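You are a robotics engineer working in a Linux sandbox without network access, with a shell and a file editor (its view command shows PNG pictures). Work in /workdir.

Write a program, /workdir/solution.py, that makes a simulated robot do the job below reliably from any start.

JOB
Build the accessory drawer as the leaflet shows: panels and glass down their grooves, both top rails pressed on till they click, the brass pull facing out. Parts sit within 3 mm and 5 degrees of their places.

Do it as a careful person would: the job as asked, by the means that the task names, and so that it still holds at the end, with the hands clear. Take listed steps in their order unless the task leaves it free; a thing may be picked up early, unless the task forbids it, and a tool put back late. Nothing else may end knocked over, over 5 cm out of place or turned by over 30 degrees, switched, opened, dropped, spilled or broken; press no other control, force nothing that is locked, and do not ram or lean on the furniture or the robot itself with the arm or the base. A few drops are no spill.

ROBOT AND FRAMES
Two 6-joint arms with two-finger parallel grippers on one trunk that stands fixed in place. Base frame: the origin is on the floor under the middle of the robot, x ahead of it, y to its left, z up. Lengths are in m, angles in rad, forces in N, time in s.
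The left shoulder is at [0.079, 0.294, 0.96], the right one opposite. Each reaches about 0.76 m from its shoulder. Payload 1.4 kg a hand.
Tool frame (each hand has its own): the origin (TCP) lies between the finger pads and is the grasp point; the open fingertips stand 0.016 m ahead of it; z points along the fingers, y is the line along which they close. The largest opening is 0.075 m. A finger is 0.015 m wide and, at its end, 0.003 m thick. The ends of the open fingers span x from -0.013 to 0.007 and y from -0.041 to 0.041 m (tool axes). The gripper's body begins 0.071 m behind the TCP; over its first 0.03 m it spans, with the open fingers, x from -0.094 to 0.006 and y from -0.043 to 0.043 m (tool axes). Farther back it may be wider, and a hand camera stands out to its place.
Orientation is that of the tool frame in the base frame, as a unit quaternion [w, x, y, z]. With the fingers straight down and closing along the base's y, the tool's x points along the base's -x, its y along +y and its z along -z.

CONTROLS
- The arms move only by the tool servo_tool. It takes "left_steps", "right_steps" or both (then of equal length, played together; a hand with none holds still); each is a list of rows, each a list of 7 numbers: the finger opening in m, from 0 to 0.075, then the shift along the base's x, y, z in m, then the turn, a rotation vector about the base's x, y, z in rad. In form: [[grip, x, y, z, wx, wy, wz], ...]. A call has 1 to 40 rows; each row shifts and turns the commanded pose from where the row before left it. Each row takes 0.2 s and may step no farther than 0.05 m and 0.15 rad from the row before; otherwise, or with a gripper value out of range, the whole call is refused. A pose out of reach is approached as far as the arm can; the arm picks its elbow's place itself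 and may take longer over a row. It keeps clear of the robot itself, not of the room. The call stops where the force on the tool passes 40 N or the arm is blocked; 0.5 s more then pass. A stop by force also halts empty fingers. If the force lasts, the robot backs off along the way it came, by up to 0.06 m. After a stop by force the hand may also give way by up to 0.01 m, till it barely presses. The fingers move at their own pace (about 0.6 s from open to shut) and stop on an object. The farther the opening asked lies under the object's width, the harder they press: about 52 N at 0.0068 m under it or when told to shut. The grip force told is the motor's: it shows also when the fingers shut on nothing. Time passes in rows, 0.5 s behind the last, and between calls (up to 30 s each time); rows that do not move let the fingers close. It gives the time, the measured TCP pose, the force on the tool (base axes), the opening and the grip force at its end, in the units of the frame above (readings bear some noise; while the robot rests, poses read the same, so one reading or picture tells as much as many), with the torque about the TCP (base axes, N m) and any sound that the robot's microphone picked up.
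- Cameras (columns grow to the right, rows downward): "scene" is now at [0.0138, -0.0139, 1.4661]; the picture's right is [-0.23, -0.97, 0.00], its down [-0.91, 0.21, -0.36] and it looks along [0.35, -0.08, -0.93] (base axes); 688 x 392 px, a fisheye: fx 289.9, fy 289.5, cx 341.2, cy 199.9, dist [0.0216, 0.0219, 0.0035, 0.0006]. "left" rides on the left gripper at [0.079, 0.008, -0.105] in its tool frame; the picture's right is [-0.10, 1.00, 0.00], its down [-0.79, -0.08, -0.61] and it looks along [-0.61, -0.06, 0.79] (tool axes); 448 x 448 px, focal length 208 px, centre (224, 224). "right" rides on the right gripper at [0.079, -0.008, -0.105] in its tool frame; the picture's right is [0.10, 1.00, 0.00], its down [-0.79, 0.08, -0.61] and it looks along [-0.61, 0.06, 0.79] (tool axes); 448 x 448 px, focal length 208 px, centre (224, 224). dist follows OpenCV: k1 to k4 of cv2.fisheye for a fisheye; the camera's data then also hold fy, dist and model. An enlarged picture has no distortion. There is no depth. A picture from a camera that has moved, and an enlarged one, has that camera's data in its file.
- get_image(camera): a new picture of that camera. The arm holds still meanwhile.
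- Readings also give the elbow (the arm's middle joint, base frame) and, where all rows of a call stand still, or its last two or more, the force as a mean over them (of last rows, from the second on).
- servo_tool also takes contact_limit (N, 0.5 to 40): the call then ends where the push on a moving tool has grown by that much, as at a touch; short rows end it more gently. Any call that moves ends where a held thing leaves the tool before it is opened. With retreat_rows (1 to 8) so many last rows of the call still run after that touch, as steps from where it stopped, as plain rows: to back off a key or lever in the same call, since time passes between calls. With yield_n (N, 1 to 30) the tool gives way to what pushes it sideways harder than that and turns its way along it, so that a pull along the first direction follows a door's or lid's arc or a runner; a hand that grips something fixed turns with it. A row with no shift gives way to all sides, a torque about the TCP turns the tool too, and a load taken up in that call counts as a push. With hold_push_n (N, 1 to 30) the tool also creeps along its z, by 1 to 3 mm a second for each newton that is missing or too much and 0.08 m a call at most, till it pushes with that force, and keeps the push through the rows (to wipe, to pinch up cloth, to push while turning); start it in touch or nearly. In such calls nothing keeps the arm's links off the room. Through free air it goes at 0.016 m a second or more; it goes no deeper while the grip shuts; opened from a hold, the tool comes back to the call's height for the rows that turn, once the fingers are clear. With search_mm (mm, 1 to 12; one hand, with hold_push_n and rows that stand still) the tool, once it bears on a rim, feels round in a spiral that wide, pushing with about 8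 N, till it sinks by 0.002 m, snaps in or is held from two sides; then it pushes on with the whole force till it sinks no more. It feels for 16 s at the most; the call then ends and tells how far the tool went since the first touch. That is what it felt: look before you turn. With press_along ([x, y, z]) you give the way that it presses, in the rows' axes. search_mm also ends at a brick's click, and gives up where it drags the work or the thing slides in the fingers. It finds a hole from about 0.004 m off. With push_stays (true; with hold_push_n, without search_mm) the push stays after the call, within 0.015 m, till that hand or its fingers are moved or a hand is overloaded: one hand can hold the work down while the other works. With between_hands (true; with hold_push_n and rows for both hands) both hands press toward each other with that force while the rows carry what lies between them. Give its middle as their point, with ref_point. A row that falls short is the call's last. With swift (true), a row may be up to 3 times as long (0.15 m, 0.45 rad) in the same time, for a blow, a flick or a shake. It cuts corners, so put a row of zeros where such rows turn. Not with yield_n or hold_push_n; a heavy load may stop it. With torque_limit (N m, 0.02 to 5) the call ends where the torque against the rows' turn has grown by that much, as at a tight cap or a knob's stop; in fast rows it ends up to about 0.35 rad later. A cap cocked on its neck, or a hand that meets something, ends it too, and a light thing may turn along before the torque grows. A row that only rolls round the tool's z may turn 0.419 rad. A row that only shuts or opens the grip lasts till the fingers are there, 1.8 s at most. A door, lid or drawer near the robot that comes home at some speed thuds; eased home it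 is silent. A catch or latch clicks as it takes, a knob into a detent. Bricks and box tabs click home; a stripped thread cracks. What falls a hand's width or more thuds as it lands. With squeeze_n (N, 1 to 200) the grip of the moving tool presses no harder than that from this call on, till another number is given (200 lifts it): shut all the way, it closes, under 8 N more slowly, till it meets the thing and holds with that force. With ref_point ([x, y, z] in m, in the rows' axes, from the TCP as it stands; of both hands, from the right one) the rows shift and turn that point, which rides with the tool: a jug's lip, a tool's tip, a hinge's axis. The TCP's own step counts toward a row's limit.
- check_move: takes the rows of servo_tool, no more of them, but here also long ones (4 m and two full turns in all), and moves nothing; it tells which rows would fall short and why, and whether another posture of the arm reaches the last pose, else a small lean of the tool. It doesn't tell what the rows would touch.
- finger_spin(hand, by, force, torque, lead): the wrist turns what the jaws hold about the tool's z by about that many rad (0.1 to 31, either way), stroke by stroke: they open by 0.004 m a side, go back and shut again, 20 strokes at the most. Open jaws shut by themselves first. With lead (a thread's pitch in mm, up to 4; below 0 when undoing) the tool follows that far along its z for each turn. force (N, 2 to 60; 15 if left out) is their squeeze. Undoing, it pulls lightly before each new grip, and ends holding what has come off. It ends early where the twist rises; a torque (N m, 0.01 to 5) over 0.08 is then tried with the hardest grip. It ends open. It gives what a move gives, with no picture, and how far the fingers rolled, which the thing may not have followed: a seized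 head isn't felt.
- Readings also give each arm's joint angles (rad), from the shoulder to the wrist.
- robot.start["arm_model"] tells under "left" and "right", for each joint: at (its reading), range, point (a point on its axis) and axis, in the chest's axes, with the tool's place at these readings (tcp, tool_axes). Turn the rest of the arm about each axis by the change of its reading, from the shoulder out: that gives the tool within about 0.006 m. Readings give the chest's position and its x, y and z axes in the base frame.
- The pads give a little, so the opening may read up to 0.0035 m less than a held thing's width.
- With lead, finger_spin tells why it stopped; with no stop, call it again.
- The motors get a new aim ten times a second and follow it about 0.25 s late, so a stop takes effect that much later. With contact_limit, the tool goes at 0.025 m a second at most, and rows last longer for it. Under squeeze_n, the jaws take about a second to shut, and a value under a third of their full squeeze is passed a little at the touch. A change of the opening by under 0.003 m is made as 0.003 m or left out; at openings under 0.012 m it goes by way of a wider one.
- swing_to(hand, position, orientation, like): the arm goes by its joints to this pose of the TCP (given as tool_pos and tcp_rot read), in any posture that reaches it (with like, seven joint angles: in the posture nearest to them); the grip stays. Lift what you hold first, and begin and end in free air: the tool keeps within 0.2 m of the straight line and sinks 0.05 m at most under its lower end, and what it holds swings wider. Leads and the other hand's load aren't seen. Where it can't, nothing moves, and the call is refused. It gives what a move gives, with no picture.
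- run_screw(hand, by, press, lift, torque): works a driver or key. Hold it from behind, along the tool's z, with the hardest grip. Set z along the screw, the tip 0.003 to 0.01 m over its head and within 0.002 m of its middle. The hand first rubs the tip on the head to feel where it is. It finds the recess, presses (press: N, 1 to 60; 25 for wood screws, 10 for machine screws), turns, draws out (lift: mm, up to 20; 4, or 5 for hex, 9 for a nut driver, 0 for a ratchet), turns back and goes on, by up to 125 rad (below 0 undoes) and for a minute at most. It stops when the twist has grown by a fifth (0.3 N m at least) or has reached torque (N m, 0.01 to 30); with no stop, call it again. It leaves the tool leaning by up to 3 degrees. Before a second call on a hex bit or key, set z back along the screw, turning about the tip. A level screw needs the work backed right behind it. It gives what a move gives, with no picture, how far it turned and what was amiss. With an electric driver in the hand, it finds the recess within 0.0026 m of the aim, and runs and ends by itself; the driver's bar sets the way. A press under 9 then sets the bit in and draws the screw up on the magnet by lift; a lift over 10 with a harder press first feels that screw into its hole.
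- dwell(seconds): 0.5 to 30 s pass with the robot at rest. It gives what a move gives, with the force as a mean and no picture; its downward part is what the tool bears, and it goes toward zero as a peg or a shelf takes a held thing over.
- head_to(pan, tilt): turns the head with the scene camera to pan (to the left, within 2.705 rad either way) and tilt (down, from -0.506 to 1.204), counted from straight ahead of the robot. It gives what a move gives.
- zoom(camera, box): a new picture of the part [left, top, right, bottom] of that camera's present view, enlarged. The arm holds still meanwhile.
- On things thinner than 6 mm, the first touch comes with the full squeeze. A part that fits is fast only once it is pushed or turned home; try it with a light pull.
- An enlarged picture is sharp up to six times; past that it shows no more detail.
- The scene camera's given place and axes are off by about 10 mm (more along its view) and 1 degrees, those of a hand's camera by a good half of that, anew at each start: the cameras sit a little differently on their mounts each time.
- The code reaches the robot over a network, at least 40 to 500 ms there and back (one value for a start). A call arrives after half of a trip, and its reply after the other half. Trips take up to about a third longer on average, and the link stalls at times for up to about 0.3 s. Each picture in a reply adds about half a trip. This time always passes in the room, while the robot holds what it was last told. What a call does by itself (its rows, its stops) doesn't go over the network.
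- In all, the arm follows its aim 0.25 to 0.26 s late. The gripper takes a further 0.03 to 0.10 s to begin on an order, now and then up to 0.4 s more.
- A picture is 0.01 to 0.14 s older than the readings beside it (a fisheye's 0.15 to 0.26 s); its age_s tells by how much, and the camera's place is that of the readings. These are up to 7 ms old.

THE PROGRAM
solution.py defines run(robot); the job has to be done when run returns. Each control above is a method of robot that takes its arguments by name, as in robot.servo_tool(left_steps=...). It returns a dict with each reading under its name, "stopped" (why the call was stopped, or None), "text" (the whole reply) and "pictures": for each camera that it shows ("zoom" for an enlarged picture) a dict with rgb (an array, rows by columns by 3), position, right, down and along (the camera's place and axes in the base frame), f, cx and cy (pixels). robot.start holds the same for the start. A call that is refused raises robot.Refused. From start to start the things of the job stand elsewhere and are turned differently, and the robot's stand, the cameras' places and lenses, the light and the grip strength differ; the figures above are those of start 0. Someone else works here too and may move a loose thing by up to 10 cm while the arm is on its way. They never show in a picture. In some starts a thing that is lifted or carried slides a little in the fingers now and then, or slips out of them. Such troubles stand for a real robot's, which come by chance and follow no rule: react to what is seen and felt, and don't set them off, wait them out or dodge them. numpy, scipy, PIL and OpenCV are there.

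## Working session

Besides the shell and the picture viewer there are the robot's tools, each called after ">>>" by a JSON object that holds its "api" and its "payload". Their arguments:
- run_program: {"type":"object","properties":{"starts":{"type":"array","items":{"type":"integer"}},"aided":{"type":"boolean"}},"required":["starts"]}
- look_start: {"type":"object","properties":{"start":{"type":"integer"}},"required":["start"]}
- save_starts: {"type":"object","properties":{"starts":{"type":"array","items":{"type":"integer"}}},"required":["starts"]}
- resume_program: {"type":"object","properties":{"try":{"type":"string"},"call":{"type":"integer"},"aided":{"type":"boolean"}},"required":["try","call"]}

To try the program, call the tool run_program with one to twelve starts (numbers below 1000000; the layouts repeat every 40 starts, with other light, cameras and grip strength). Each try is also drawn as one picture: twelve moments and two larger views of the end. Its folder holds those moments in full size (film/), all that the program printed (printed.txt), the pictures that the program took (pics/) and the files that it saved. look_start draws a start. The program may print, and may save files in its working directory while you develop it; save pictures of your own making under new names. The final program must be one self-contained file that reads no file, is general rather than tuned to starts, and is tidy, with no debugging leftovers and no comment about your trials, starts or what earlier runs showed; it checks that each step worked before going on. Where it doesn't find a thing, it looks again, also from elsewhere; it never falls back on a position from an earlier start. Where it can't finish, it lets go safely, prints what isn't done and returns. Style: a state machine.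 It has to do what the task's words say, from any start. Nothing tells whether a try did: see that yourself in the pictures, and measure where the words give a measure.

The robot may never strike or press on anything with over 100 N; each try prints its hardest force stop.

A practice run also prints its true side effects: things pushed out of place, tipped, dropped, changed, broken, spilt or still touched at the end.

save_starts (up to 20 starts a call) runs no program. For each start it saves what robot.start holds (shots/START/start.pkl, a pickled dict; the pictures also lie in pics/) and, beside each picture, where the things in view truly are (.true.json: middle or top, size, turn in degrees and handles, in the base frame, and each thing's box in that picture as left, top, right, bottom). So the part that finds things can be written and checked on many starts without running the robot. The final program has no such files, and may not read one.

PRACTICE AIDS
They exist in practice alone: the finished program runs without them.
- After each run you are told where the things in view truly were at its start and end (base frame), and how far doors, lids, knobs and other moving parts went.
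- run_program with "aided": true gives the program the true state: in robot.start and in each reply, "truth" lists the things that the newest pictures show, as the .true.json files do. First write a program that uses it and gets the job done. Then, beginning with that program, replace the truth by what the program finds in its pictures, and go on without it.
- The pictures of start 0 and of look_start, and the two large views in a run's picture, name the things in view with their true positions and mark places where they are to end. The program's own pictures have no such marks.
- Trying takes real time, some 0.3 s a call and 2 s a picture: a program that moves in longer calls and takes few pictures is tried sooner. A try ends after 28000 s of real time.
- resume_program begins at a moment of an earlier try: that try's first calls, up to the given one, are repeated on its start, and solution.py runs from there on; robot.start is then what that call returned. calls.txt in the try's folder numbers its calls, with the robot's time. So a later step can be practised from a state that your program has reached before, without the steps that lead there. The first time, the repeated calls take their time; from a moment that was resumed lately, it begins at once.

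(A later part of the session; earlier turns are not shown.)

```bash
cd /workdir && grep -n "TASK\|PRINT\|DRAG\|PUSH" runs/034_start110/dbg.txt | cut -c1-200; grep -n -A45 "PRINT lift" runs/034_start110/dbg.txt | cut -c1-160 | head -60; cat dev/pics.py dev/at.py
```

```text
23:TASK back panel right to drawer floor take (-5.7 0.0 23.1 | y180.0 p21.0 r180.0) goal (0.0 99.0 51.6 | y180.0 p0.0 r0.0) ()
86:TASK first side panel right to drawer floor take (-7.5 0.0 22.9 | y180.0 p28.0 r180.0) goal (139.0 0.0 51.6 | y90.0 p0.0 r0.0) ()
129:TASK second side panel left to drawer floor take (-1.9 0.0 22.6 | y180.0 p7.0 r180.0) goal (-139.0 0.0 51.6 | y90.0 p0.0 r0.0) ()
170:TASK glass pane right to drawer floor take (-0.0 0.0 22.0 | y180.0 p0.0 r180.0) goal (0.0 -99.0 51.6 | y180.0 p0.0 r0.0) ()
210:TASK first top rail left to drawer floor take (-1.9 0.0 12.4 | y180.0 p7.0 r180.0) goal (-139.0 0.0 94.0 | y90.0 p0.0 r0.0) ()
220:PRINT lift: the left arm was stopped: stopped in row 6 (left hand): the held thing left the tool; the commanded pose is now the measured one
235:TASK drawer floor right to board take (71.9 99.0 76.6 | y-0.0 p7.0 r180.0) goal (0.0 25.0 0.0 | y-6.0 p0.0 r0.0) (4,)
243:306 364s DRAG
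259:PRINT plan: no hand can bring the first top rail to its place
272:PRINT plan: no hand can bring the first top rail to its place
285:PRINT plan: no hand can bring the first top rail to its place
298:PRINT plan: no hand can bring the first top rail to its place
311:PRINT plan: no hand can bring the first top rail to its place
324:PRINT plan: no hand can bring the first top rail to its place
337:PRINT plan: no hand can bring the first top rail to its place
340:PRINT Not done: first top rail, second top rail, brass pull.
220:PRINT lift: the left arm was stopped: stopped in row 6 (left hand): the held thing left the tool; the commanded pose is now the measured one
221-284 324s RECOVER
222-   grip 0.0
223-   grip 0.037
224-287 328s LOOK_ROUND
225-   291 best drawer floor 0.86 (380.5 -106.0 748.0 | y-90.1 p-0.0 r0.0)
226-   292 best first top rail 0.81 (415.5 302.2 775.5 | y11.4 p2.2 r-4.8)
227-   293 best first top rail 0.98 (427.3 312.4 753.2 | y10.5 p-0.6 r0.6)
228-   294 best first top rail 0.89 (200.6 90.1 762.8 | y89.8 p0.7 r77.7)
229-   295 best first top rail 0.36 (429.8 294.3 755.3 | y179.9 p2.1 r-4.7)
230-   296 best first top rail 0.75 (202.4 -410.5 757.2 | y90.0 p-0.3 r75.5)
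231-   297 best second top rail 0.98 (398.8 -469.7 759.5 | y21.5 p-4.2 r-2.3)
232-   298 best brass pull 0.90 (216.1 223.4 756.1 | y-101.2 p-1.6 r16.1)
233-   298 best brass pull 0.91 (216.1 223.5 756.0 | y-101.2 p-1.6 r16.1)
234-298 332s PLAN
235-TASK drawer floor right to board take (71.9 99.0 76.6 | y-0.0 p7.0 r180.0) goal (0.0 25.0 0.0 | y-6.0 p0.0 r0.0) (4,)
236-298 332s APPROACH
237-   300 obs r[-4.5 0.4 1.6|16.8 -8.9 4.0] M 74 T 77 d[-0.0 -0.0 0.1|-0.4 -1.1 0.0]
238-301 357s DESCEND
239-   303 obs r[-4.6 0.4 1.5|15.8 -8.3 3.2] M 76 T 80 d[0.0 0.0 -0.0|0.4 0.3 -0.0]
240-   305 obs r[-4.5 0.4 1.5|16.8 -8.2 2.6] M 79 T 80 d[0.0 -0.0 0.1|-0.2 -0.2 -0.0]
241-305 362s GRASP
242-   grip 0.0074
243-306 364s DRAG
244-   309 best drawer floor 0.87 (399.7 -109.1 748.0 | y-87.0 p-0.0 r0.0)
245-   312 best drawer floor 0.79 (412.6 -106.7 748.0 | y-94.0 p-0.0 r0.0)
246-312 372s RELEASE
247-   grip 0.0284
248-315 377s LOOK_ROUND
249-   319 best drawer floor 0.87 (412.7 -106.7 748.0 | y-94.1 p-0.0 r0.0)
250-   320 best first top rail 0.87 (198.8 88.5 770.1 | y89.6 p1.5 r77.2)
251-   321 best first top rail 0.97 (427.3 312.4 753.3 | y10.5 p-0.6 r0.5)
252-   322 best first top rail 0.91 (200.7 90.2 762.5 | y89.8 p0.7 r77.8)
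253-   323 best first top rail 0.39 (431.8 296.5 757.8 | y-179.9 p6.4 r-0.5)
254-   324 best first top rail 0.77 (202.0 -408.1 756.4 | y90.4 p0.1 r77.1)
255-   325 best second top rail 0.99 (398.8 -469.7 759.4 | y21.4 p-4.2 r-2.3)
256-   326 best brass pull 0.90 (216.2 223.5 755.9 | y-101.2 p-1.6 r16.1)
257-   326 best brass pull 0.90 (216.2 223.5 755.8 | y-101.2 p-1.6 r16.1)
258-326 383s PLAN
259-PRINT plan: no hand can bring the first top rail to its place
260-326 383s RECOVER
261-326 383s LOOK_ROUND
262-   329 best drawer floor 0.87 (412.7 -106.7 748.0 | y-94.1 p-0.0 r0.0)
263-   330 best first top rail 0.82 (200.0 90.4 765.0 | y89.3 p2.8 r77.3)
264-   331 best first top rail 0.97 (427.3 312.4 753.3 | y10.5 p-0.6 r0.5)
265-   332 best first top rail 0.34 (429.4 293.5 755.3 | y179.9 p1.6 r-1.7)
exec(open('/workdir/dev/tools.py').read())
d=sys.argv[1]; R=Replay(d)
ims=[]
for n in map(int,sys.argv[4:]):
    ims.append(label(cv2.imread(d+'/pics/'+R.files[n]),n))
mont(ims,int(sys.argv[2]),int(sys.argv[3]))
# usage: at.py rundir call [call..] -> /tmp/at_<call>.pkl: deep copy of world + args before that observe
exec(open('/workdir/dev/tools.py').read())
d=sys.argv[1]; NS=[int(a) for a in sys.argv[2:]]
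exec(compile(open(d+'/solution.py').read(),'solution.py','exec'))
R=Replay(d); Recorder=lambda r:r; log=lambda *a:None
class Stub: pass
def snap(w,*a):
    if R.n in NS:
        r=w.robot; w.robot=None
        pickle.dump((w,a,JOB.task),open('/tmp/at_%s_%d.pkl'%(d.split('start')[1],R.n),'wb')); w.robot=r
_wrap(World,'observe',None,snap)
R.log=R.log[:max(NS)+1]
try: run(R)
except EndOfLog as e: _bi.print('end',e)
```

```bash
cd /workdir && sed -n 1,380p src/f_plan.py
```

```text
# ---------------------------------------------------------------- planning

def pinches():
    """Tool poses with the fingertips at the origin, and a cost for how they lean."""
    return [(spot(0, 0, 6 * abs(np.sin(lean * DEG)), flip) @ pose(tool_turn(0, lean * DEG)) @ spot(0, 0, -16),
             (lean / 25) ** 2) for lean, flip in product(range(-28, 50, 7), (0, 180))]


class Grasps:
    """Tool poses in a thing's frame: as the fingers come to it, and once they have shut on it."""
    SPAN = {Panel: 60, Rail: 90, Pull: 15}
    STYLES = {  # height of the fingertips in mm, roll and skew against the part in degrees, cost
        Panel: [(6, 0, 0, 0)],
        Rail: [(-4.2, 0, 0, 0), (-1, 0, 0, 3), (2.3, 0, 0, 10), (-4.2, 0, 25, 6), (-4.2, 0, -25, 6)],
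        Pull: [(-2.5, 0, 0, 0), (-1, 0, 0, 0.5), (-1, -5, 0, 2), (1, -5, 0, 5)]}

    def __init__(self, *rows):
        self.take, self.hold, self.width, gape, self.cost = map(np.array, zip(*rows))
        self.opening = self.width + gape

    def like(self, frame, task):
        """Which grasps, on a thing in this pose, turn the hand much as in that transfer."""
        return ((frame @ self.take) * (task.origin @ task.take))[:, :3, :3].sum((1, 2)) > 1 + 2 * np.cos(18 * DEG)

    @classmethod
    def from_above(cls, part):
        span, (length, width, height) = cls.SPAN[type(part)], 2 * part.shape.half
        gape = 0.024 if isinstance(part, Panel) else 0.015
        for tool, cost in pinches():
            for along, (tips, roll, skew, extra) in product(range(-span, span + 1, 15), cls.STYLES[type(part)]):
                yield (spot(along, 0, tips, skew) @ pose(rot_x(roll * DEG)) @ tool, spot(along, 0, tips) @ tool,
                       width, gape, cost + extra + (along / min(35, 0.7 * span)) ** 2)
            for along in (0, 30, -30) * isinstance(part, Rail):
                on_its_side = pose(rot_x(-90 * DEG)) @ spot(along, 0, 0) @ tool
                yield on_its_side, on_its_side, height, gape, cost + 8 + abs(along) / 30
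        for roll, heading in product(range(0, 360, 6), (90, -90) * isinstance(part, Pull)):
            endwise = pose(rot_x(roll * DEG) @ tool_turn(heading * DEG, 0)) @ spot(0, 0, -12)
            yield endwise, endwise, length, gape, 8

    @staticmethod
    def across(panel):
        """From a face, with the fingers on the two long edges, or one of them in the glass's notch."""
        length, thickness, height = panel.shape.half / MM
        alongs = [0] + [way * along for along in np.arange(35, length - 9, 12) for way in (1, -1)]
        depths = [(6, 0), (2.5, 1), (-0.3, 3), (-1.6, 5)]
        for (tool, cost), face, along, (under, extra) in product(pinches(), (90, -90), alongs, depths):
            cut = NOTCH * (panel.shape.clear and not along)
            hold = spot(0, 0, -cut / 2) @ pose(rot_x(face * DEG)) @ spot(along, 0, -thickness - under) @ tool
            yield hold @ spot(0, 0, -1.5), hold, (2 * height - cut) * MM, 0.012, cost + extra + (along / 60) ** 2

    @staticmethod
    def behind(panel, way):
        """With the fingers at one end, to push the panel along its length."""
        length, thickness, _ = panel.shape.half / MM
        for (tool, cost), face, tips in product(pinches(), (90, -90), (-4, 0.5)):
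            take, hold = (pose(rot_x(face * DEG)) @ spot(-way * (length + gap), 0, tips - thickness) @ tool for gap in (24, 8))
            yield take, hold, 0.03, 0, cost

    @staticmethod
    def at_rim(panel, sides, alongs=(0,)):
        """By the faces, from the edges that lie so many degrees round from the top one."""
        for (tool, cost), side, along in product(pinches(), sides, alongs):
            hold = pose(rot_y(side * DEG)) @ shift(along, 0, panel.shape.half[0 if side % 180 else 2] - panel.DEPTH) @ tool
            yield hold, hold, 2 * panel.shape.half[1], 0.028, cost + (along / 0.06) ** 2

    @staticmethod
    def on_drawer(with_back):
        places = [(spot(x, y, 60, yaw), 0.022) for x in (-139, 139) for y in (-99, 99) for yaw in (0, 90)]
        places += [(spot(x, 99, 60), 0.008) for x in (-70, 0, 70)] * with_back
        for (place, width), (tool, cost) in product(places, pinches()):
            yield place @ tool, place @ tool, width, 0.02, cost


class Transfer:
    """One hand takes a thing with one grasp to a goal on the drawer or on the board, or else to the other hand."""

    def __init__(self, thing, arm, grasps, index, base=None, goal=None, entry=0.0):
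        self.thing, self.arm, self.index, self.base, self.goal, self.entry = thing, arm, index, base, goal, entry
        self.origin = thing.world
        self.along_fingers = thing.fallen or thing.parent is not None
        self.setbacks, self.lookouts, self.giver = 0, [], None
        self.take, self.hold = grasps.take[index], grasps.hold[index]
        self.width, self.opening = grasps.width[index], min(grasps.opening[index], WIDEST)

    def over_thing(self, height):
        return drawn_back(self.thing.world @ self.take, height, self.along_fingers)

    def over_goal(self, height):
        return raised(self.base.world @ self.goal, height)

    def turn_back(self, board):
        """Make the part's rack, or the place that it came from, the goal."""
        self.base, self.goal, self.entry = board, self.thing.rack, RACK_TOP * MM
        if self.goal is None:
            self.goal, self.entry = inv(board.world) @ self.origin, 0.0

    @property
    def entered(self):
        return self.base is not None and self.thing.in_guides(self.over_goal(0), self.entry)

    @property
    def gripped(self):
        return max(self.width - 3.5 * MM, self.width / 4) < self.arm.opening < self.width + 1.5 * MM


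class Push(Transfer):
    """The fingers shove the thing to its goal without shutting on it."""


class Planner:
    """Chooses hands, grasps and places from what the arms can reach."""
    EXTRA_MOVE, HOPELESS = 5.0, 60.0
    WALLS = Shape([block(-150, 150, -110, 110, 0, POST_TOP + 12)])

    def __init__(self, world):
        self.world = world
        self.grasps = {part: Grasps(*Grasps.from_above(part)) for part in world.parts}
        self.picks = {}
        self.drags = 0

    def crowding(self, arm, tools, openings, obstacles):
        """A cost that grows as the gripper nears the obstacles."""
        cost = np.zeros(len(tools))
        for opening in np.unique(openings):
            hull, same = arm.hull(opening), openings == opening
            free = clearance(apply(tools[same], hull), obstacles, 0.08 * np.maximum(-hull[:, 2] - 0.01, 0), 0.02)
            tips = np.vstack([hull[hull[:, 2] > 0] + np.array([x, y, 0]) * MM for x in (-5, 5) for y in (-3, 3)])
            tight = clearance(apply(tools[same], tips), obstacles, 0, 0.01) < -2 * MM
            cramped = (0.03 - clearance(apply(tools[same], hull), [self.world.trunk], 0, 0.03)) / 0.005
            cost[same] = np.where(free > -0.5 * MM, 2.0 * tight + cramped ** 2 + np.maximum(1.5 - free / MM, 0), np.inf)
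        return cost

    def access_costs(self, part, arm, frame, holds, *apart, grasps=None):
        """Cost of having the hand at each of these grasps while the part rests in this pose."""
        grasps, tools = grasps or self.grasps[part], frame @ holds
        cost = arm.strain(tools) + np.minimum(arm.strain(drawn_back(tools, 0.04, part.fallen)), 30) / 2
        usable = np.isfinite(cost)
        others = self.world.obstacles(part, *apart)
        cost[usable] += self.crowding(arm, tools[usable], grasps.opening[usable], others + [Body(part.shape, None, frame)])
        cost[usable] += self.crowding(arm, tools[usable], grasps.width[usable], others)
        return cost

    @staticmethod
    def discouragement(part, arm, grasps):
        """What grasps cost more because such ones failed where the part now lies."""
        return 3 * sum(grasps.like(part.world, task) for task in part.failures_here() if task.arm is arm) ** 2

    def pick_costs(self, part, arm, *apart):
        """Cost of taking the part where it lies, with each grasp."""
        if (part, arm, apart) not in self.picks:
            grasps = self.grasps[part]
            access = self.access_costs(part, arm, part.world, grasps.take, *apart) if part.found else 0
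            self.picks[part, arm, apart] = grasps.cost + access + self.discouragement(part, arm, grasps)
        return self.picks[part, arm, apart]

    def least_pick(self, part, *apart):
        return min(self.pick_costs(part, arm, *apart).min(initial=self.HOPELESS) for arm in self.world.arms)

    def hindered(self, part, drawers):
        """For each pose of the drawer, whether its walls would be in the way of all good grasps on the part."""
        grasps, drawer = self.grasps[part], self.world.drawer
        limit = self.least_pick(part, drawer) + self.EXTRA_MOVE
        hands = np.array([apply(part.world @ grasps.take[k], arm.hull(grasps.opening[k])[::5]) for arm in self.world.arms
                          for k in np.flatnonzero(self.pick_costs(part, arm, drawer) < limit)] or [part.hull])
        walls = [[Body(self.WALLS, None, frame)] for frame in drawers]
        return np.array([clearance(part.hull, wall, 0, 0.1) < 0.09 and clearance(hands, wall).max() < 0.008 for wall in walls])

    def teeters(self, part):
        """Whether the part hangs over the board's edge, from where it may topple."""
        board = self.world.board
        return isinstance(part, Pull) and (abs(inv(board.world) @ part.world)[:2, 3] > board.shape.half[:2]).any()

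    def seat_costs(self, part, arm, seat, drawers):
        """Cost of each grasp for setting the part into this seat, for each pose of the drawer."""
        world, grasps = self.world, self.grasps[part]
        around = [Body(world.drawer.shape), Body(part.shape, None, seat)]
        around += [Body(other.shape, None, place) for other in world.parts[:world.parts.index(part)] for place in other.seats]
        usable = np.isfinite(self.crowding(arm, seat @ grasps.hold, grasps.opening, around))
        tools = drawers[:, None] @ (seat @ grasps.hold[usable])
        cost = np.full((len(drawers), len(usable)), np.inf)
        cost[:, usable] = arm.strain(tools) + arm.strain(raised(tools, part.ENTRY + 0.016))
        return cost + 2 * np.maximum(grasps.cost - 3, 0)

    def effort(self, part, seat, drawers):
        """Least cost of seating the part, at once or after a change of grasp, for each pose of the drawer."""
        best = np.full(len(drawers), self.HOPELESS)
        for arm, turn in product(self.world.arms, part.TURNS):
            picks = self.grasps[part].cost if part.fallen else self.pick_costs(part, arm, self.world.drawer)
            if np.isfinite(picks).any():
                seats = self.seat_costs(part, arm, seat @ turn, drawers)
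                best = np.minimum(best, (picks + seats).min(1))
                if not isinstance(part, Panel):
                    best = np.minimum(best, picks.min() + self.EXTRA_MOVE + (self.grasps[part].cost + seats).min(1))
        return best

    def shared_efforts(self, part, drawers):
        """For each free seat that the part may take, the effort for it and for its twin."""
        seats = self.world.free_seats(part)
        twins = [other for other in self.world.to_do if other.seats is part.seats and other is not part]
        return np.array([self.effort(part, seat, drawers) + sum(self.effort(twin, rest, drawers) for twin in twins)
                         for seat, rest in zip(seats, seats[::-1])])

    def to_seat(self, part, seats):
        """The cheapest transfer of the part to one of these seats, after its cost."""
        drawer, best = self.world.drawer, (np.inf, None)
        for arm, seat in product(self.world.arms, seats):
            cost = self.pick_costs(part, arm) + self.seat_costs(part, arm, seat, drawer.world[None])[0]
            if cost.min() < best[0]:
                best = cost.min(), Transfer(part, arm, self.grasps[part], cost.argmin(), drawer, seat, part.ENTRY)
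        return best

    def free_places(self, part):
        """Level poses on the board at which the part would lie clear of everything."""
        world, half = self.world, part.shape.half
        places = np.array([spot(side * x, y, 0, yaw) for side in (-1, 1) for x in range(230, 420, 30)
                           for y in range(-135, 136, 30) for yaw in range(0, 360, 30)])
        length, width = half[:2] / MM + [12, 22]
        outline = points_along([((-length, y, 4), (length, y, 4)) for y in np.linspace(-width, width, 13)], 5)[0]
        spots = abs(apply(places, outline))
        places = places[(spots[..., 0].min(1) > 0.195) & (spots.max(1) < [0.45, 0.18, 1]).all(1)]
        return places[clearance(apply(world.board.world @ places, outline), world.obstacles(part)) > 0]

    def to_board(self, part, seats, drawer):
        """The best transfer to a free place from which the part is easy to seat, after its cost."""
        world, grasps, best = self.world, self.grasps[part], (np.inf, None)
        places = self.free_places(part)
        uprights = world.board.world @ places @ part.resting(part.RESTS[0][0])
        for arm in world.arms:
            later = grasps.cost + np.min([self.seat_costs(part, arm, seat @ turn, drawer[None])[0]
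                                          for seat, turn in product(seats, part.TURNS)], 0).clip(0, 20)
            onward = (later + arm.strain(uprights[:, None] @ grasps.hold)).min(1) + norm((uprights - part.world)[:, :3, 3])
            for roll, extra in part.RESTS[:3] if part.world[2, 2] > -0.5 else part.RESTS:
                picks, goals = self.pick_costs(part, arm) + extra + self.EXTRA_MOVE, places @ part.resting(roll)
                rough = onward + (picks + arm.strain((world.board.world @ goals)[:, None] @ grasps.hold)).min(1)
                for k in np.argsort(rough)[:min(8, np.isfinite(rough).sum())]:
                    now = picks + self.access_costs(part, arm, world.board.world @ goals[k], grasps.hold)
                    cost = now.min() + (later + self.access_costs(part, arm, uprights[k], grasps.hold)).min()
                    if cost < best[0]:
                        best = cost, Transfer(part, arm, grasps, now.argmin(), world.board, goals[k])
        return best

    def cheapest(self, kind, panel, grasps, costs_for, *goal):
        """The cheapest transfer of this kind for either hand, after its cost; grasps that failed here cost more."""
        options = []
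        for arm in self.world.arms:
            cost = grasps.cost + costs_for(arm) + self.discouragement(panel, arm, grasps)
            options.append((cost.min(), kind(panel, arm, grasps, cost.argmin(), *goal)))
        return min(options, key=lambda option: option[0])

    def pick_up(self, panel):
        """Ways to take up a lying panel, or to push it out to where the fingers have room, each after its cost."""
        world, alongs = self.world, np.linspace(-1, 1, 7) * (panel.shape.half[0] - 0.015)
        anyhow = Grasps(*Grasps.across(panel), *Grasps.at_rim(panel, (90, -90)), *Grasps.at_rim(panel, (0, 180), alongs))

        def access(grasps, frame):
            return lambda arm: self.access_costs(panel, arm, frame, grasps.take, grasps=grasps)

        yield self.cheapest(Transfer, panel, anyhow, access(anyhow, panel.world))
        for way in (1, -1):
            behind = Grasps(*Grasps.behind(panel, way))
            for distance in np.arange(0.02, 0.11, 0.015):
                frame = panel.world @ shift(way * distance)
                goal = inv(world.board.world) @ frame
                gaps = clearance(apply(np.array([frame, panel.world]), panel.shape.hull), world.obstacles(panel))
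                if gaps[0] < min(gaps[1], 0) - 3 * MM or not -0.08 < goal[1, 3] < 0.11:
                    break
                later = min((anyhow.cost + access(anyhow, frame)(arm)).min() for arm in world.arms)
                cost, push = self.cheapest(Push, panel, behind, lambda arm: sum(access(behind, at)(arm) for at in (panel.world, frame)) / 2,
                                           world.board, goal)
                yield cost + later + self.EXTRA_MOVE + 20 * distance, push

    def next_holds(self, held):
        """Transfers with which the free hand could go on with a held panel, each after its cost."""
        world, panel, arm = self.world, held.thing, self.world.other(held.arm)
        grasps, options = self.grasps[panel], []
        for seat, turn in product(world.free_seats(panel), panel.TURNS):
            cost = grasps.cost + self.seat_costs(panel, arm, seat @ turn, world.drawer.world[None])[0]
            options += [(cost[k], Transfer(panel, arm, grasps, k, world.drawer, seat @ turn, panel.ENTRY)) for k in np.argsort(cost)[:25]]
        if not held.giver:
            ends = Grasps(*Grasps.at_rim(panel, (90, -90)))
            options += [(cost + 2 * self.EXTRA_MOVE, Transfer(panel, arm, ends, k)) for k, cost in enumerate(ends.cost)]
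        return [(cost, task) for cost, task in options if cost < self.HOPELESS
                and clearance(apply(task.over_thing(0), arm.hull(task.opening)), held.arm.bodies[:4]) > 0.015]

    def handovers(self, held):
        """Poses in which to hold the panel out, each with the other hand's transfer, the best first."""
        world, panel, giver, taker = self.world, held.thing, held.arm, self.world.other(held.arm)
        angles = list(product(range(0, 360, 20), range(-60, 61, 20), range(0, 360, 20)))
        turns = np.array([pose(turn) for turn in Rotation.from_euler('ZYX', angles, degrees=True).as_matrix()])
        frames = np.concatenate([shift(*place) @ turns for place in product((0.36, 0.44, 0.52), (-0.08, 0, 0.08), (0.94, 1.01))])
        frames = frames[giver.strain(frames @ inv(panel.local)) < 4]
        gives, options = frames @ inv(panel.local), self.next_holds(held)
        effort = giver.strain(gives) + 10 * norm((frames - world.board.world)[:, :3, 3])
        costs = np.array([cost + effort + taker.strain(frames @ task.take) + taker.strain(frames @ task.take @ shift(z=-0.07))
                          for cost, task in options]).ravel()
        for index in np.argsort(costs)[:min(400, np.isfinite(costs).sum())]:
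            task, k = options[index // len(frames)][1], index % len(frames)
            tools = {giver: gives[k], taker: frames[k] @ task.take @ shift(z=-0.035)}
            giving, taking = (arm.posed(arm.solve(tool)) for arm, tool in tools.items())
            points = np.vstack([body.hull for body in giving[:4] + giving[5:] + taking[:4] + taking[5:]] + [apply(frames[k], panel.shape.hull)])
            if (all(arm.elbow_is_out(tool) for arm, tool in tools.items()) and clearance(points, world.obstacles(panel)) > 0.04
                    and clearance(np.vstack([body.hull for body in taking]), giving) > 0.025):
                task.giver = held
                yield gives[k], task

    def drawer_paths(self):
        """Ways to slide the drawer between the racks and to turn it there, in the board's frame."""
        start = inv(self.world.board.world) @ self.world.drawer.world
        for y, way in product((25, 0, -25, -50), (1, -1)):
            middle = spot(0, y, 0, yaw_of(start) / DEG)
            shares = np.linspace(0, 1, int(norm((middle - start)[:3, 3]) / 0.015) + 2)
            yield np.array([between(start, middle, share) for share in shares]
                           + [middle @ spot(0, 0, 0, way * turn) for turn in range(6, 181, 6)])

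    def best_drawer_path(self, hemmed_in):
        """The path after which the rest of the job is easiest, and the loose parts in its way."""
        world, best = self.world, (np.inf, None, [])
        paths = list(self.drawer_paths())
        firsts = {id(part.seats): part for part in world.to_do[::-1]}.values()
        efforts = sum(self.shared_efforts(part, world.board.world @ np.concatenate(paths)).min(0) for part in firsts)
        outline = Shape([block(-158, 158, -118, 118, 4, 5)]).hull
        loose = [part for part in world.to_do if part.found and not isinstance(part, Panel) and len(part.failures) < 3]
        for path, effort in zip(paths, np.split(efforts, np.cumsum([len(path) for path in paths]))):
            spots, steps = apply(world.board.world @ path, outline), np.arange(len(path))
            free = clearance(spots, world.obstacles(world.drawer, *loose))
            blocked = np.cumsum(free < min(free[0], 0)) > 0
            met = [(np.cumsum(clearance(spots, [part]) < 0.005) * steps > 0)
                   | self.hindered(part, world.board.world @ path) | self.teeters(part) for part in loose]
            clearing = sum(hit * (self.EXTRA_MOVE + self.least_pick(part) - self.least_pick(part, world.drawer))
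                           for part, hit in zip(loose, met))
            clearing += 600 * (0.1 - clearance(spots, hemmed_in, 0, 0.1)) + 100 * (0.04 - clearance(spots, [world.trunk], 0, 0.04))
            slight = np.array([near(path[0], frame, 5, 10) for frame in path])
            moving = (steps > 0) * (self.EXTRA_MOVE * 2 ** max(self.drags - 3, 0) + self.HOPELESS * slight) + 0.15 * steps
            cost = np.where(blocked, np.inf, effort + clearing + moving)
            end = cost.argmin()
            if cost[end] < best[0]:
                best = cost[end], path[:end + 1], [part for part, hit in zip(loose, met) if hit[end]]
        return best[1:]

    def drag_along(self, path):
        """The transfer that takes the drawer farthest along the path."""
        world, options = self.world, []
        grasps = Grasps(*Grasps.on_drawer(world.parts[0].done))
        for arm in world.arms:
            tools = (world.board.world @ path)[:, None] @ grasps.hold
            strain = np.maximum.accumulate(arm.strain(tools) + arm.strain(raised(tools, 0.05)) / 2)
            usable = np.flatnonzero(strain[1] < 6)
            usable = usable[np.isfinite(self.crowding(arm, tools[0, usable], grasps.opening[usable], world.obstacles()))]
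            failed = sum((grasps.like(world.drawer.world, task) for task in world.drawer.failures), 0 * grasps.cost)
            for k in usable:
                free = clearance(apply(tools[:, k], arm.hull(grasps.opening[k])), world.obstacles(world.drawer))
                count = np.cumprod((strain[:, k] < 6) & (free > min(0.012, free[0] - MM))).sum()
                if count > 1:
                    cost = grasps.cost[k] + 3 * failed[k] ** 2 + strain[count - 1, k] - count + self.EXTRA_MOVE * (count < len(path))
                    options.append((cost, Transfer(world.drawer, arm, grasps, k, world.board, path[:count])))
        return min(options, key=lambda option: option[0])[1] if options else None

    def make_room(self, *hemmed_in):
        """A transfer after which the drawer stands better or can be moved, or None."""
        path, in_the_way = self.best_drawer_path(hemmed_in)
        for part in in_the_way:
            transfer = self.to_board(part, part.seats, self.world.board.world @ path[-1])[1]
            if transfer:
                return transfer
        self.drags += len(path) > 1
        return self.drag_along(path) if len(path) > 1 else None

    def next_transfer(self):
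        """What to move next, or None if there is no way."""
        world, self.picks = self.world, {}
        part, drawer = world.to_do[0], world.drawer.world
        for seat, turn in product(world.free_seats(part), part.TURNS):
            if part.in_guides(drawer @ seat @ turn, part.ENTRY):
                return self.to_seat(part, [seat @ turn])[1]
        efforts = self.shared_efforts(part, drawer[None])[:, 0]
        if part is world.parts[0] or max(efforts.min(), self.least_pick(part) * (not part.fallen)) > 2 * self.EXTRA_MOVE:
            transfer = self.make_room()
            if transfer:
                return transfer
        seat = world.free_seats(part)[efforts.argmin()]
```

```bash
cd /workdir && cat src/d_world.py
```

```text
# ---------------------------------------------------------------- what is known of the scene

HALF_TURN = spot(0, 0, 0, 180)


class Drawer(Body):
    name = 'drawer floor'
    doubt = DOUBT = spread([0, 0, 1.5], [5, 5, 0])
    DEPTH = 0.037
    fallen = False

    def __init__(self):
        super().__init__(drawer_shape())
        self.failures = []


class Part(Body):
    """A loose part, and the seats in the drawer that it may take.

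    DOUBT: how well its pose is known when it is first seen.
    TILTS: yaw, pitch and roll in which it may rest, in degrees.
    RESTS: rolls in which it may be laid down, upright first, each with a cost.
    DEPTH: how far the fingers reach down beside it.
    ENTRY: its height over the seat when the guides begin to take it.
    PLAY: how far off it may be then, lengthwise and across.
    MOUTH: how much deeper it must be to have passed the guides' lead-in.
    SURE: the share of its edges that must show for it to count as found.
    """
    TURNS = [np.eye(4), HALF_TURN]
    RESTS = [(0, 0)]
    MOUTH = 0.004
    CLICKS = False
    SURE = 0.7
    rack = None
    fallen = False

    def __init__(self, name, shape, seats):
        super().__init__(shape)
        self.name, self.seats = name, seats
        self.ends = shape.half * [[-1, 0, -1], [1, 0, -1]]
        self.half_lying = shape.half
        self.found = False
        self.done = False
        self.failures = []

    @property
    def doubt(self):
        return self.DOUBT

    def lying_at(self, place, last):
        """Poses in which the part may lie at this place (x, y, yaw) after it left the pose `last`, and their doubt."""
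        return self.tilted(flat_pose(*place, BOARD_TOP + self.half_lying[2])), self.DOUBT

    def lookalikes(self):
        """Other poses with nearly the same outline, which must not be taken for the present one."""
        return []

    def cues(self, plan):
        """What marks the part on a plan besides its outline, and where."""
        return 0, []

    def colour_suits(self, view):
        return 1

    def offset_from(self, frame):
        """How far the two ends of the part's underside are from where they would be in that pose."""
        return apply(inv(frame) @ self.world, self.ends) - self.ends

    def in_guides(self, frame, entry):
        """Whether the part is on its way down to that pose from the height `entry` over it, or there."""
        offset = self.offset_from(frame)
        return abs(offset[:, :2]).max() < 0.004 and -0.004 < offset[:, 2].max() < entry - self.MOUTH

    def guided_doubt(self):
        """How the part may lie in its guides."""
        length, _, height = self.shape.half / MM
        return spread(np.array([0.3 / height, 1.5 / length, 0.3 / length]) / DEG, [0.4, 0.3, 2.5])

    def slide_doubt(self):
        """How the part may have slid between the fingers that hold it."""
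        to_own = twist_map(self.local)
        return to_own @ spread([0, 5, 0], [4, 0, 0.3 * self.DEPTH / MM]) @ to_own.T

    def end_boxes(self):
        box = block(-0.03, 0.03, -0.02, 0.02, -0.04, min(2 * self.shape.half[2], 0.075))
        return [apply(self.world, box + end) for end in self.ends]

    def tilted(self, frame):
        turns = Rotation.from_euler('ZYX', self.TILTS, degrees=True).as_matrix()
        return [pose(rot_z(yaw_of(frame)) @ turn, frame[:3, 3]) for turn in turns]

    def resting(self, roll):
        """The part's pose when it touches a level plane, rolled by so many degrees."""
        frame = pose(rot_x(roll * DEG))
        return raised(frame, -apply(frame, self.shape.hull)[:, 2].min())

    def failures_here(self):
        return [task for task in self.failures if near(task.origin, self.world, 360, 30)]


class Panel(Part):
    DOUBT = spread([2, 0.3, 1.5], [6, 4, 0.5])
    DROPPED = spread([7, 3, 3], 6)
    TILTS = [(0, 0, 0), (0, 0, 6), (0, 0, -6)]
    DEPTH, ENTRY, PLAY = 0.03, 0.072, np.array([1.0, 0.8]) * MM
    MOUTH = 0.007
    SURE = 0.6
    UPRIGHT = np.cos(16 * DEG)

    def __init__(self, name, shape, seats, rack):
        super().__init__(name, shape, seats)
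        self.rack = rack
        self.half_lying = np.array([shape.half[0], shape.half[2], 0.011])

    @property
    def fallen(self):
        return self.found and self.world[2, 2] < self.UPRIGHT

    @property
    def doubt(self):
        return self.DROPPED if self.fallen or self.parent else self.DOUBT

    def likeness(self, colours):
        return (tinge(colours, GREEN) if self.shape.clear else colours.min(-1) / 60 - 1.8).clip(0, 1)

    def cues(self, plan):
        alongs = self.shape.half[0] / MM * np.array([-0.85, -0.3, 0.3, 0.85])
        return self.likeness(plan.colour), list(product(alongs, (-20, 20)))

    def colour_suits(self, view):
        return 1 if self.world[2, 2] > self.UPRIGHT else min(1, 0.4 + self.likeness(view.colours(self, 0.7)).mean())

    def tilted(self, frame):
        if frame[2, 2] > self.UPRIGHT:
            return super().tilted(frame)
        return [frame @ pose(rot_x(roll * DEG)) for roll in (0, 18, -18, 36, -36)]

    def lying_at(self, place, last):
        """A panel topples with its top edge away from where its lower edge was."""
        frame = flat_pose(*place, BOARD_TOP + 0.018)
        side = np.copysign(1, apply(inv(frame) @ last, self.ends)[:, 1].mean())
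        return self.tilted(frame @ pose(rot_x(side * 90 * DEG))), self.DROPPED

    def lookalikes(self):
        return [self.world @ pose(rot_y(np.pi))] if self.shape.clear and self.world[2, 2] < self.UPRIGHT else []


class Rail(Part):
    DOUBT = spread([12, 3, 2], [5, 5, 5])
    TILTS = [(0, 0, 0), (0, 5, 0), (0, -5, 0), (0, 0, 28), (0, 0, -28), (0, 0, 90)]
    RESTS = [(0, 0), (48, 20)]
    DEPTH, ENTRY, PLAY = 0.011, 0.009, np.array([0.6, 0.6]) * MM
    CLICKS = True

    def cues(self, plan):
        return plan.hole_map(), [(x, 0) for x in HOLES]


class Pull(Part):
    DOUBT = spread([7, 3, 5], [4, 4, 4])
    TILTS = [(yaw, 0, roll) for yaw in (0, 180) for roll in (4, 16, 32, 90, -90, 180)]
    RESTS = [(16, 0), (38, 2), (-22, 2), (105, 25), (-108, 25)]
    DEPTH, ENTRY, PLAY = 0.012, 0.0144, np.array([1.2, 0.7]) * MM
    TURNS = [np.eye(4)]
    SURE = 0.45

    @staticmethod
    def brassy(colours):
        """Brass is a deeper yellow than wood."""
        red, green, blue = np.moveaxis(colours + 10, -1, 0)
        return (np.log(green / blue * np.sqrt(green / red)) / 0.25 - 1.1).clip(0, 1)

    def likeness(self, colours):
        """The pull's top may glint white."""
        return np.maximum(self.brassy(colours), (colours[..., 1] / 20 - 11).clip(0, 1))

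    def cues(self, plan):
        return self.likeness(plan.colour), [(-15, 0), (15, 0)]

    def lookalikes(self):
        return [self.world @ HALF_TURN]

    def colour_suits(self, view):
        middle, rim = view.colours(self, 0.7), view.colours(self, 1)
        return 0.4 + min(0.6, self.likeness(middle).mean(), 8 * self.brassy(rim).mean())


def drawer_parts():
    """The parts in the leaflet's order."""
    level = FLOOR_TOP + PANEL_HALF
    sides = [spot(x, 0, level, 90) for x in (139, -139)]
    rails = [spot(x, 0, POST_TOP + 6, 90) for x in (139, -139)]
    return [Panel('back panel', panel_shape(133), [spot(0, 99, level)], spot(280, 0, PANEL_HALF, 90)),
            Panel('first side panel', panel_shape(93), sides, spot(-215, 30, PANEL_HALF, 90)),
            Panel('second side panel', panel_shape(93), sides, spot(-280, 30, PANEL_HALF, 90)),
            Panel('glass pane', glass_shape(), [spot(0, -99, level)], spot(215, 0, PANEL_HALF, 90)),
            Rail('first top rail', rail_shape(), rails),
            Rail('second top rail', rail_shape(), rails),
            Pull('brass pull', pull_shape(), [spot(0, -105.9, level + PANEL_HALF - 11.4)])]


class World:
    """Takes pictures, and keeps the poses of the hands and of all things up to date."""
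    AREA = ((0.16, 0.8), (-0.8, 0.65))

    def __init__(self, robot):
        self.robot = robot
        self.arms = [Arm(name, robot.start) for name in HANDS]
        self.head = Body()
        self.board = Body(board_shape())
        self.drawer = Drawer()
        self.parts = drawer_parts()
        self.glass = self.parts[3]
        self.table = Body(table_shape())
        self.trunk = Body(trunk_shape())
        self.backdrop = Body(backdrop_shape(), self.board)
        self.clicks = 0

    @property
    def things(self):
        return [self.board, self.drawer] + [part for part in self.parts if part.found]

    @property
    def to_do(self):
        return [part for part in self.parts if not part.done]

    def other(self, arm):
        return self.arms[1 - self.arms.index(arm)]

    def obstacles(self, *apart):
        return [self.table, self.trunk, self.backdrop] + [t for t in self.things if not any(t.rides_on(b) for b in apart)]

    def free_seats(self, part):
        return [seat for seat in part.seats
                if not any(other.done and near(other.local, seat, 360, 10) for other in self.parts)]

    def listen(self, reply):
        self.clicks += any(word in str(reply.get('heard')) for word in ('snap', 'click'))
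        return reply

    def update(self, reading):
        self.listen(reading)
        for arm in self.arms:
            arm.update(reading)

    # pictures

    def zoom(self, name, box):
        return self.listen(self.robot.zoom(camera=name, box=[int(v) for v in box]))['pictures']['zoom']

    def close_view(self, points, arm=None):
        """An enlarged picture of these points, from the head or from a hand."""
        name, camera = (arm.name, arm.camera) if arm else ('scene', self.head)
        lens = self.robot.start['pictures'][name]
        size = np.array(lens['rgb'].shape[1::-1])
        pixels = np.clip(to_pixels(lens, apply(inv(camera.world), points)), 0, size)
        low, high = pixels.min(0), pixels.max(0)
        half = int(np.clip((high - low).max() / 2 + 6, 40, size.min() / 2))
        middle = np.clip((low + high) // 2, half, size - half)
        return View(self.zoom(name, np.r_[middle - half, middle + half]), camera)

    def hand_views(self, arm, thing=None):
        """The hand camera's picture, and an enlarged one if they are meant to show the small pull."""
        views = [View(self.listen(self.robot.get_image(camera=arm.name))['pictures'][arm.name], arm.camera)]
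        if isinstance(thing, Pull):
            views.append(self.close_view(apply(thing.world, 1.8 * thing.shape.box), arm))
        return views

    def overview(self):
        return [View(self.zoom('scene', (x, 100, x + 175, 275)), self.head) for x in (130, 260, 390)]

    # fitting

    def fit(self, views, bodies, unknowns):
        return Fit(views, bodies, unknowns, sum((arm.bodies for arm in self.arms), self.things + [self.trunk]))

    def best_pose(self, body, frames, doubt, views):
        """Fit the body from each of these poses and keep the best, in doubt the first; returns its support."""
        results = []
        for enough in (-np.inf, 0.75):
            for frame in frames:
                body.expect(frame, doubt)
                support = self.fit(views, [body], [body]).search(enough).support()
                merit = support + 0.03 * (not results) - 0.1 * (body.world[2, 2] < 0.5)
                results.append((merit, support, frame, (body.local, body.cov)))
            _, support, frame, state = max(results, key=lambda result: result[0])
            frames = [frame] if support < 0.75 else []
        body.expect(*state)
        return support

    def resting_pose(self, part, frames, doubt, views):
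        """Fit the part, and slide it along the line of sight until it rests on something; returns its support."""
        support = self.best_pose(part, frames, doubt, views)
        if isinstance(part, Pull) and support < 0.65 and part.colour_suits(views[0]) > 0.7:
            self.best_pose(part, [part.world] + part.tilted(part.world), doubt, views)
        if part.lookalikes():
            support = self.best_pose(part, [part.world] + part.lookalikes(), doubt / 9, views)
        sight = (part.world - views[0].camera.world)[:3, 3]
        steps = np.arange(-25, 15, 0.25)[:, None] * MM * sight / norm(sight)
        gaps = clearance(part.hull + steps[:, None], self.obstacles(part))
        if isinstance(part, Panel):
            sunk = -MM - clearance(part.hull + steps[:, None], [self.table] + self.marks())
            gaps = np.maximum(sunk, gaps - 6 * MM).clip(0)
        misfit = abs(gaps) + 0.15 * norm(steps)
        part.local = shift(*steps[misfit.argmin()]) @ part.local
        adrift = isinstance(part, Panel) and misfit.min() > 1.5 * MM
        return support * (0.5 if adrift else part.colour_suits(views[0]))

    def observe(self, views, marks, thing=None, doubts=None):
        """Fit the thing, and the hands that took the pictures, against the marks.

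        Each has a narrow doubt, and a wide one for when the narrow one explains little.
        Returns how well the thing shows, and how well the marks show to the camera that sees them worst.
        Less is asked of the head, from which the arms hide much.
        """
        cameras = [view.camera for view in views]
        arms = [arm for arm in self.arms if arm.camera in cameras]
        unknowns = {arm.hand: (arm.hand.cov, arm.hand.cov + 4 * arm.DRIFT) for arm in arms}
        if self.head in cameras:
            unknowns[self.drawer] = self.drawer.DOUBT / 30, self.drawer.DOUBT / 4
        if thing:
            unknowns[thing] = doubts
        starts, results = [body.local for body in unknowns], []
        for wide in (0, 1):
            for (body, choice), start in zip(unknowns.items(), starts):
                body.expect(start, choice[wide])
            fit = self.fit(views, marks + [thing] * bool(thing and thing not in marks), list(unknowns)).search(0.8 if len(views) > 2 else 0.9)
            by_camera = [fit.support(marks, [view for view in views if view.camera is camera]) + 0.12 * (camera is self.head)
                         for camera in cameras]
            shows = fit.support(thing and [thing]), min(by_camera)
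            results.append((fit.support() - 0.04 * wide, shows, [dict(vars(body)) for body in unknowns]))
            if min(shows) > 0.72:
                break
        _, shows, states = max(results, key=lambda result: result[0])
        for body, state in zip(unknowns, states):
            vars(body).update(state)
        for arm in arms:
            arm.learn() if shows[1] > 0.45 else arm.predict()
        return shows

    # finding things

    def calibrate_hand(self, arm):
        """Find how the hand's camera sits on its mount, from the outline of the fingers."""
        view = View(self.zoom(arm.name, (110, 130, 340, 360)), arm.camera)
        if Fit([view], arm.fingers, [arm.camera], [arm.hand]).search().support() < 0.7:
            arm.camera.expect(arm.camera.prior, arm.camera.prior_cov)
            return False
        arm.camera.loosen(spread(0.02, 0.1))
        return True

    def find_board(self, views):
        """The board lies level, so it also tells how the head camera sits."""
        self.head.expect(told_pose(views[0].lens), spread(1, [8, 8, 14]))
        plan = Plan(views, BOARD_TOP, self.AREA, 6 * MM)
        mat = tinge(plan.colour, -AMBER), list(product((-410, -370, 370, 410), (-130, 0, 130)))
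        for place in plan.find((437.5, 167.5), -AMBER, np.arange(-110, -69) * DEG, 3, *mat):
            self.head.local = self.head.prior
            self.board.expect(flat_pose(*place), spread([0, 0, 2], [20, 20, 0]))
            if Fit(views, [self.board], [self.head, self.board], []).search().support() > 0.52:
                return True
        return False

    def find_drawer(self, views):
        yaw = yaw_of(self.drawer.world)
        plan = Plan(views, BOARD_TOP + 0.01, self.AREA, 5 * MM)
        frames = [flat_pose(*place) for place in plan.find((150, 110), -DARK, yaw + np.arange(-90, 90, 2) * DEG, 4)]
        return self.best_pose(self.drawer, frames + [self.drawer.world], spread([0, 0, 3], [9, 9, 0]), views) > 0.5

    def tell_front(self):
        """The glass has the narrower grooves."""
        frame = self.drawer.world
        views = [self.close_view(apply(frame, block(x - 15, x + 15, y - 15, y + 15, 0, PIN_TOP) * MM))
                 for x in (-139, 139) for y in (-99, 99)]
        supports = [self.best_pose(self.drawer, [frame @ turn], self.drawer.DOUBT / 80, views) for turn in Part.TURNS]
        self.drawer.local = frame @ Part.TURNS[np.argmax(supports)]
        return np.ptp(supports) > 0.02

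    def guesses(self, part, views):
        """Sets of poses in which the part might rest, each with a doubt: as it was or in a seat below, in its rack, elsewhere."""
        last, half = part.world, part.half_lying
        seats = [seat for seat in self.drawer.world @ self.free_seats(part) if norm((seat - last)[:2, 3]) < 0.015]
        if part.found:
            yield [last] + part.tilted(last) + seats, part.doubt
        if seats:
            yield seats, part.guided_doubt()
        if part.rack is not None:
            rack = self.board.world @ part.rack
            yield part.tilted(rack), part.DOUBT
            yield [rack @ shift(along) for along in (0, 0.02, -0.02)], part.DROPPED
        plan = Plan(views, BOARD_TOP + 2 * half[2], self.AREA, 2.5 * MM)
        standing = [ground.blocks[1:] for ground in (self.board, self.drawer, self.backdrop)]
        others = [other.blocks for other in self.parts if other.found and other is not part]
        plan.blank(views[0].camera.world[:3, 3], np.concatenate(standing + others))
        tint = -DARK if part.shape.tint is None else part.shape.tint
        for place in plan.find(half[:2] / MM, tint, np.arange(0, np.pi, 2 * MM / half[0]), 4, *part.cues(plan)):
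            yield part.lying_at(place, last)

    def find_part(self, part, views, arm=None):
        """Look closely at each place where the part might be; places where it was sought in vain count less."""
        part.attach(None)
        best = (-np.inf, part.local)
        for rank, (frames, doubt) in enumerate(self.guesses(part, views)):
            support = self.resting_pose(part, frames, doubt, [self.close_view(apply(frames[0], part.shape.box), arm)])
            merit = support - 0.15 * len(part.failures_here()) - 0.04 * rank
            if support > part.SURE and merit > best[0]:
                best = merit, part.local
            if merit > max(part.SURE + 0.1, 0.6) + 0.17 * bool(part.failures):
                break
        part.found, part.local = best[0] > -np.inf, best[1]
        return part.found

    def survey(self):
        """Find the board, the drawer and the panels, which together fix the head camera's place."""
        views = self.overview()
        if not (self.find_board(views) and self.find_drawer(views)):
            return False
        level = [self.drawer] + [part for part in self.to_do if isinstance(part, Panel) and self.find_part(part, views)]
        for thing in level:
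            thing.loosen(spread([0, 0, 0.5], [4, 4, 0]))
        fit = self.fit(views, [self.board] + level, [self.head, self.board] + level).refine()
        return fit.support([self.board]) > 0.58 and (self.parts[0].done or self.tell_front())

    def follow_drawer(self, views):
        drawer, last = self.drawer, self.drawer.local
        if self.best_pose(drawer, [last], drawer.DOUBT, views) > 0.8 or self.find_drawer(views):
            return True
        drawer.local = last
        return False

    def follow_board(self, views):
        self.board.expect(self.board.local, spread([0, 0, 0.2], [1, 1, 0]))
        return self.fit(views, [self.board], [self.board]).refine(1.0).support() > 0.5

    def refresh(self):
        """Follow what has moved, and search for what is missing; returns whether the drawer and the board are seen."""
        views = self.overview()
        if not (self.follow_drawer(views) and self.follow_board(views)):
            return False
        for part in self.to_do:
            self.find_part(part, views)
        return True

    # looking closely

    def marks(self, thing=None):
        """What stands fast, to place the hands by; the thing looked at counts only if it is held."""
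        fast = [self.board, self.drawer] + [part for part in self.parts if part.done]
        return [mark for mark in fast if mark is not thing] + [thing] * bool(thing and thing.parent)

    def locate(self, arm):
        """Place the hand by its own picture; returns how well the marks show."""
        return self.observe(self.hand_views(arm), self.marks())[1]

    def glance(self, arm, thing, doubt):
        """Place the hand and the thing by the hand's own picture; returns how well the thing shows."""
        return self.observe(self.hand_views(arm, thing), self.marks(thing), thing, (doubt, doubt))[0]

    def examine(self, arm, thing):
        """A first look from the hand at the thing that it is to take; returns how well that shows."""
        if isinstance(thing, Panel) and (thing.failures or thing.fallen or thing.parent):
            views = self.hand_views(arm) + [self.close_view(thing.box)]
            shows = self.observe(views, self.marks(thing), thing, (thing.DROPPED / 2, 2 * thing.DROPPED))[0]
            if thing.lookalikes() and not thing.parent:
                shows = self.best_pose(thing, [thing.world] + thing.lookalikes(), thing.DROPPED / 50, views)
            return shows
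        if not isinstance(thing, Pull):
            return self.glance(arm, thing, thing.DOUBT / 2)
        whole, close = self.hand_views(arm, thing)
        self.observe([whole], self.marks())
        return self.resting_pose(thing, [thing.world] + thing.tilted(thing.world), thing.DOUBT, [close])

    def see_load(self, arm):
        """Find how the part lies in the hand; returns how well it and the marks show."""
        part = arm.load
        views = self.hand_views(arm, part) + [self.close_view(np.vstack([part.box, self.drawer.box]))]
        pinched = spread(0.7, 0.6)
        return self.observe(views, self.marks(part), part, [pinched + part.slide_doubt() * k for k in (0.05, 1)])

    def confirm(self, part, arms):
        """Whether the part, seen by all cameras, suits its believed pose better than a reversed or tipped one."""
        believed = part.local
        views = [self.close_view(apply(part.world, 1.8 * part.shape.box), arm) for arm in [None] + arms]
        rolls = [0] if part.parent else [0, 20, -20]
        frames = [believed @ turn @ pose(rot_x(roll * DEG)) for roll, turn in product(rolls, Part.TURNS)]
        self.best_pose(part, frames, part.DOUBT / 9, views)
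        return near(believed, part.local, 6, 3)

    def compare(self, task, watcher, doubt=None):
        """Place the part against its goal, from the head and from a watching hand.

        Without a doubt given, the part is taken to be in its guides. Returns how well all shows.
        """
        part, holder = task.thing, task.thing.parent
        wide = spread(1, 3) + (part.slide_doubt() if holder else 0)
        if doubt is None:
            lifted = to_twist(inv(task.over_goal(0)) @ part.world) * [0, 1, 0, 0, 0, 1]
            part.parent, part.local, doubt = task.base, task.goal @ from_twist(lifted), part.guided_doubt()
        boxes, marks, views = part.end_boxes(), [task.base], []
        if isinstance(part, Pull):
            boxes, marks = [np.vstack(boxes)] + self.glass.end_boxes(), [task.base, self.glass]
            views = [self.close_view(boxes[0], task.arm)]
            task.arm.loosen(spread(0.3, np.sqrt(doubt[5, 5]) / MM))
        views += [self.close_view(np.vstack(boxes))] + [self.close_view(box, watcher) for box in boxes]
        shows = self.observe(views, marks, part, (doubt, wide))
        part.attach(holder)
        return min(shows)
```

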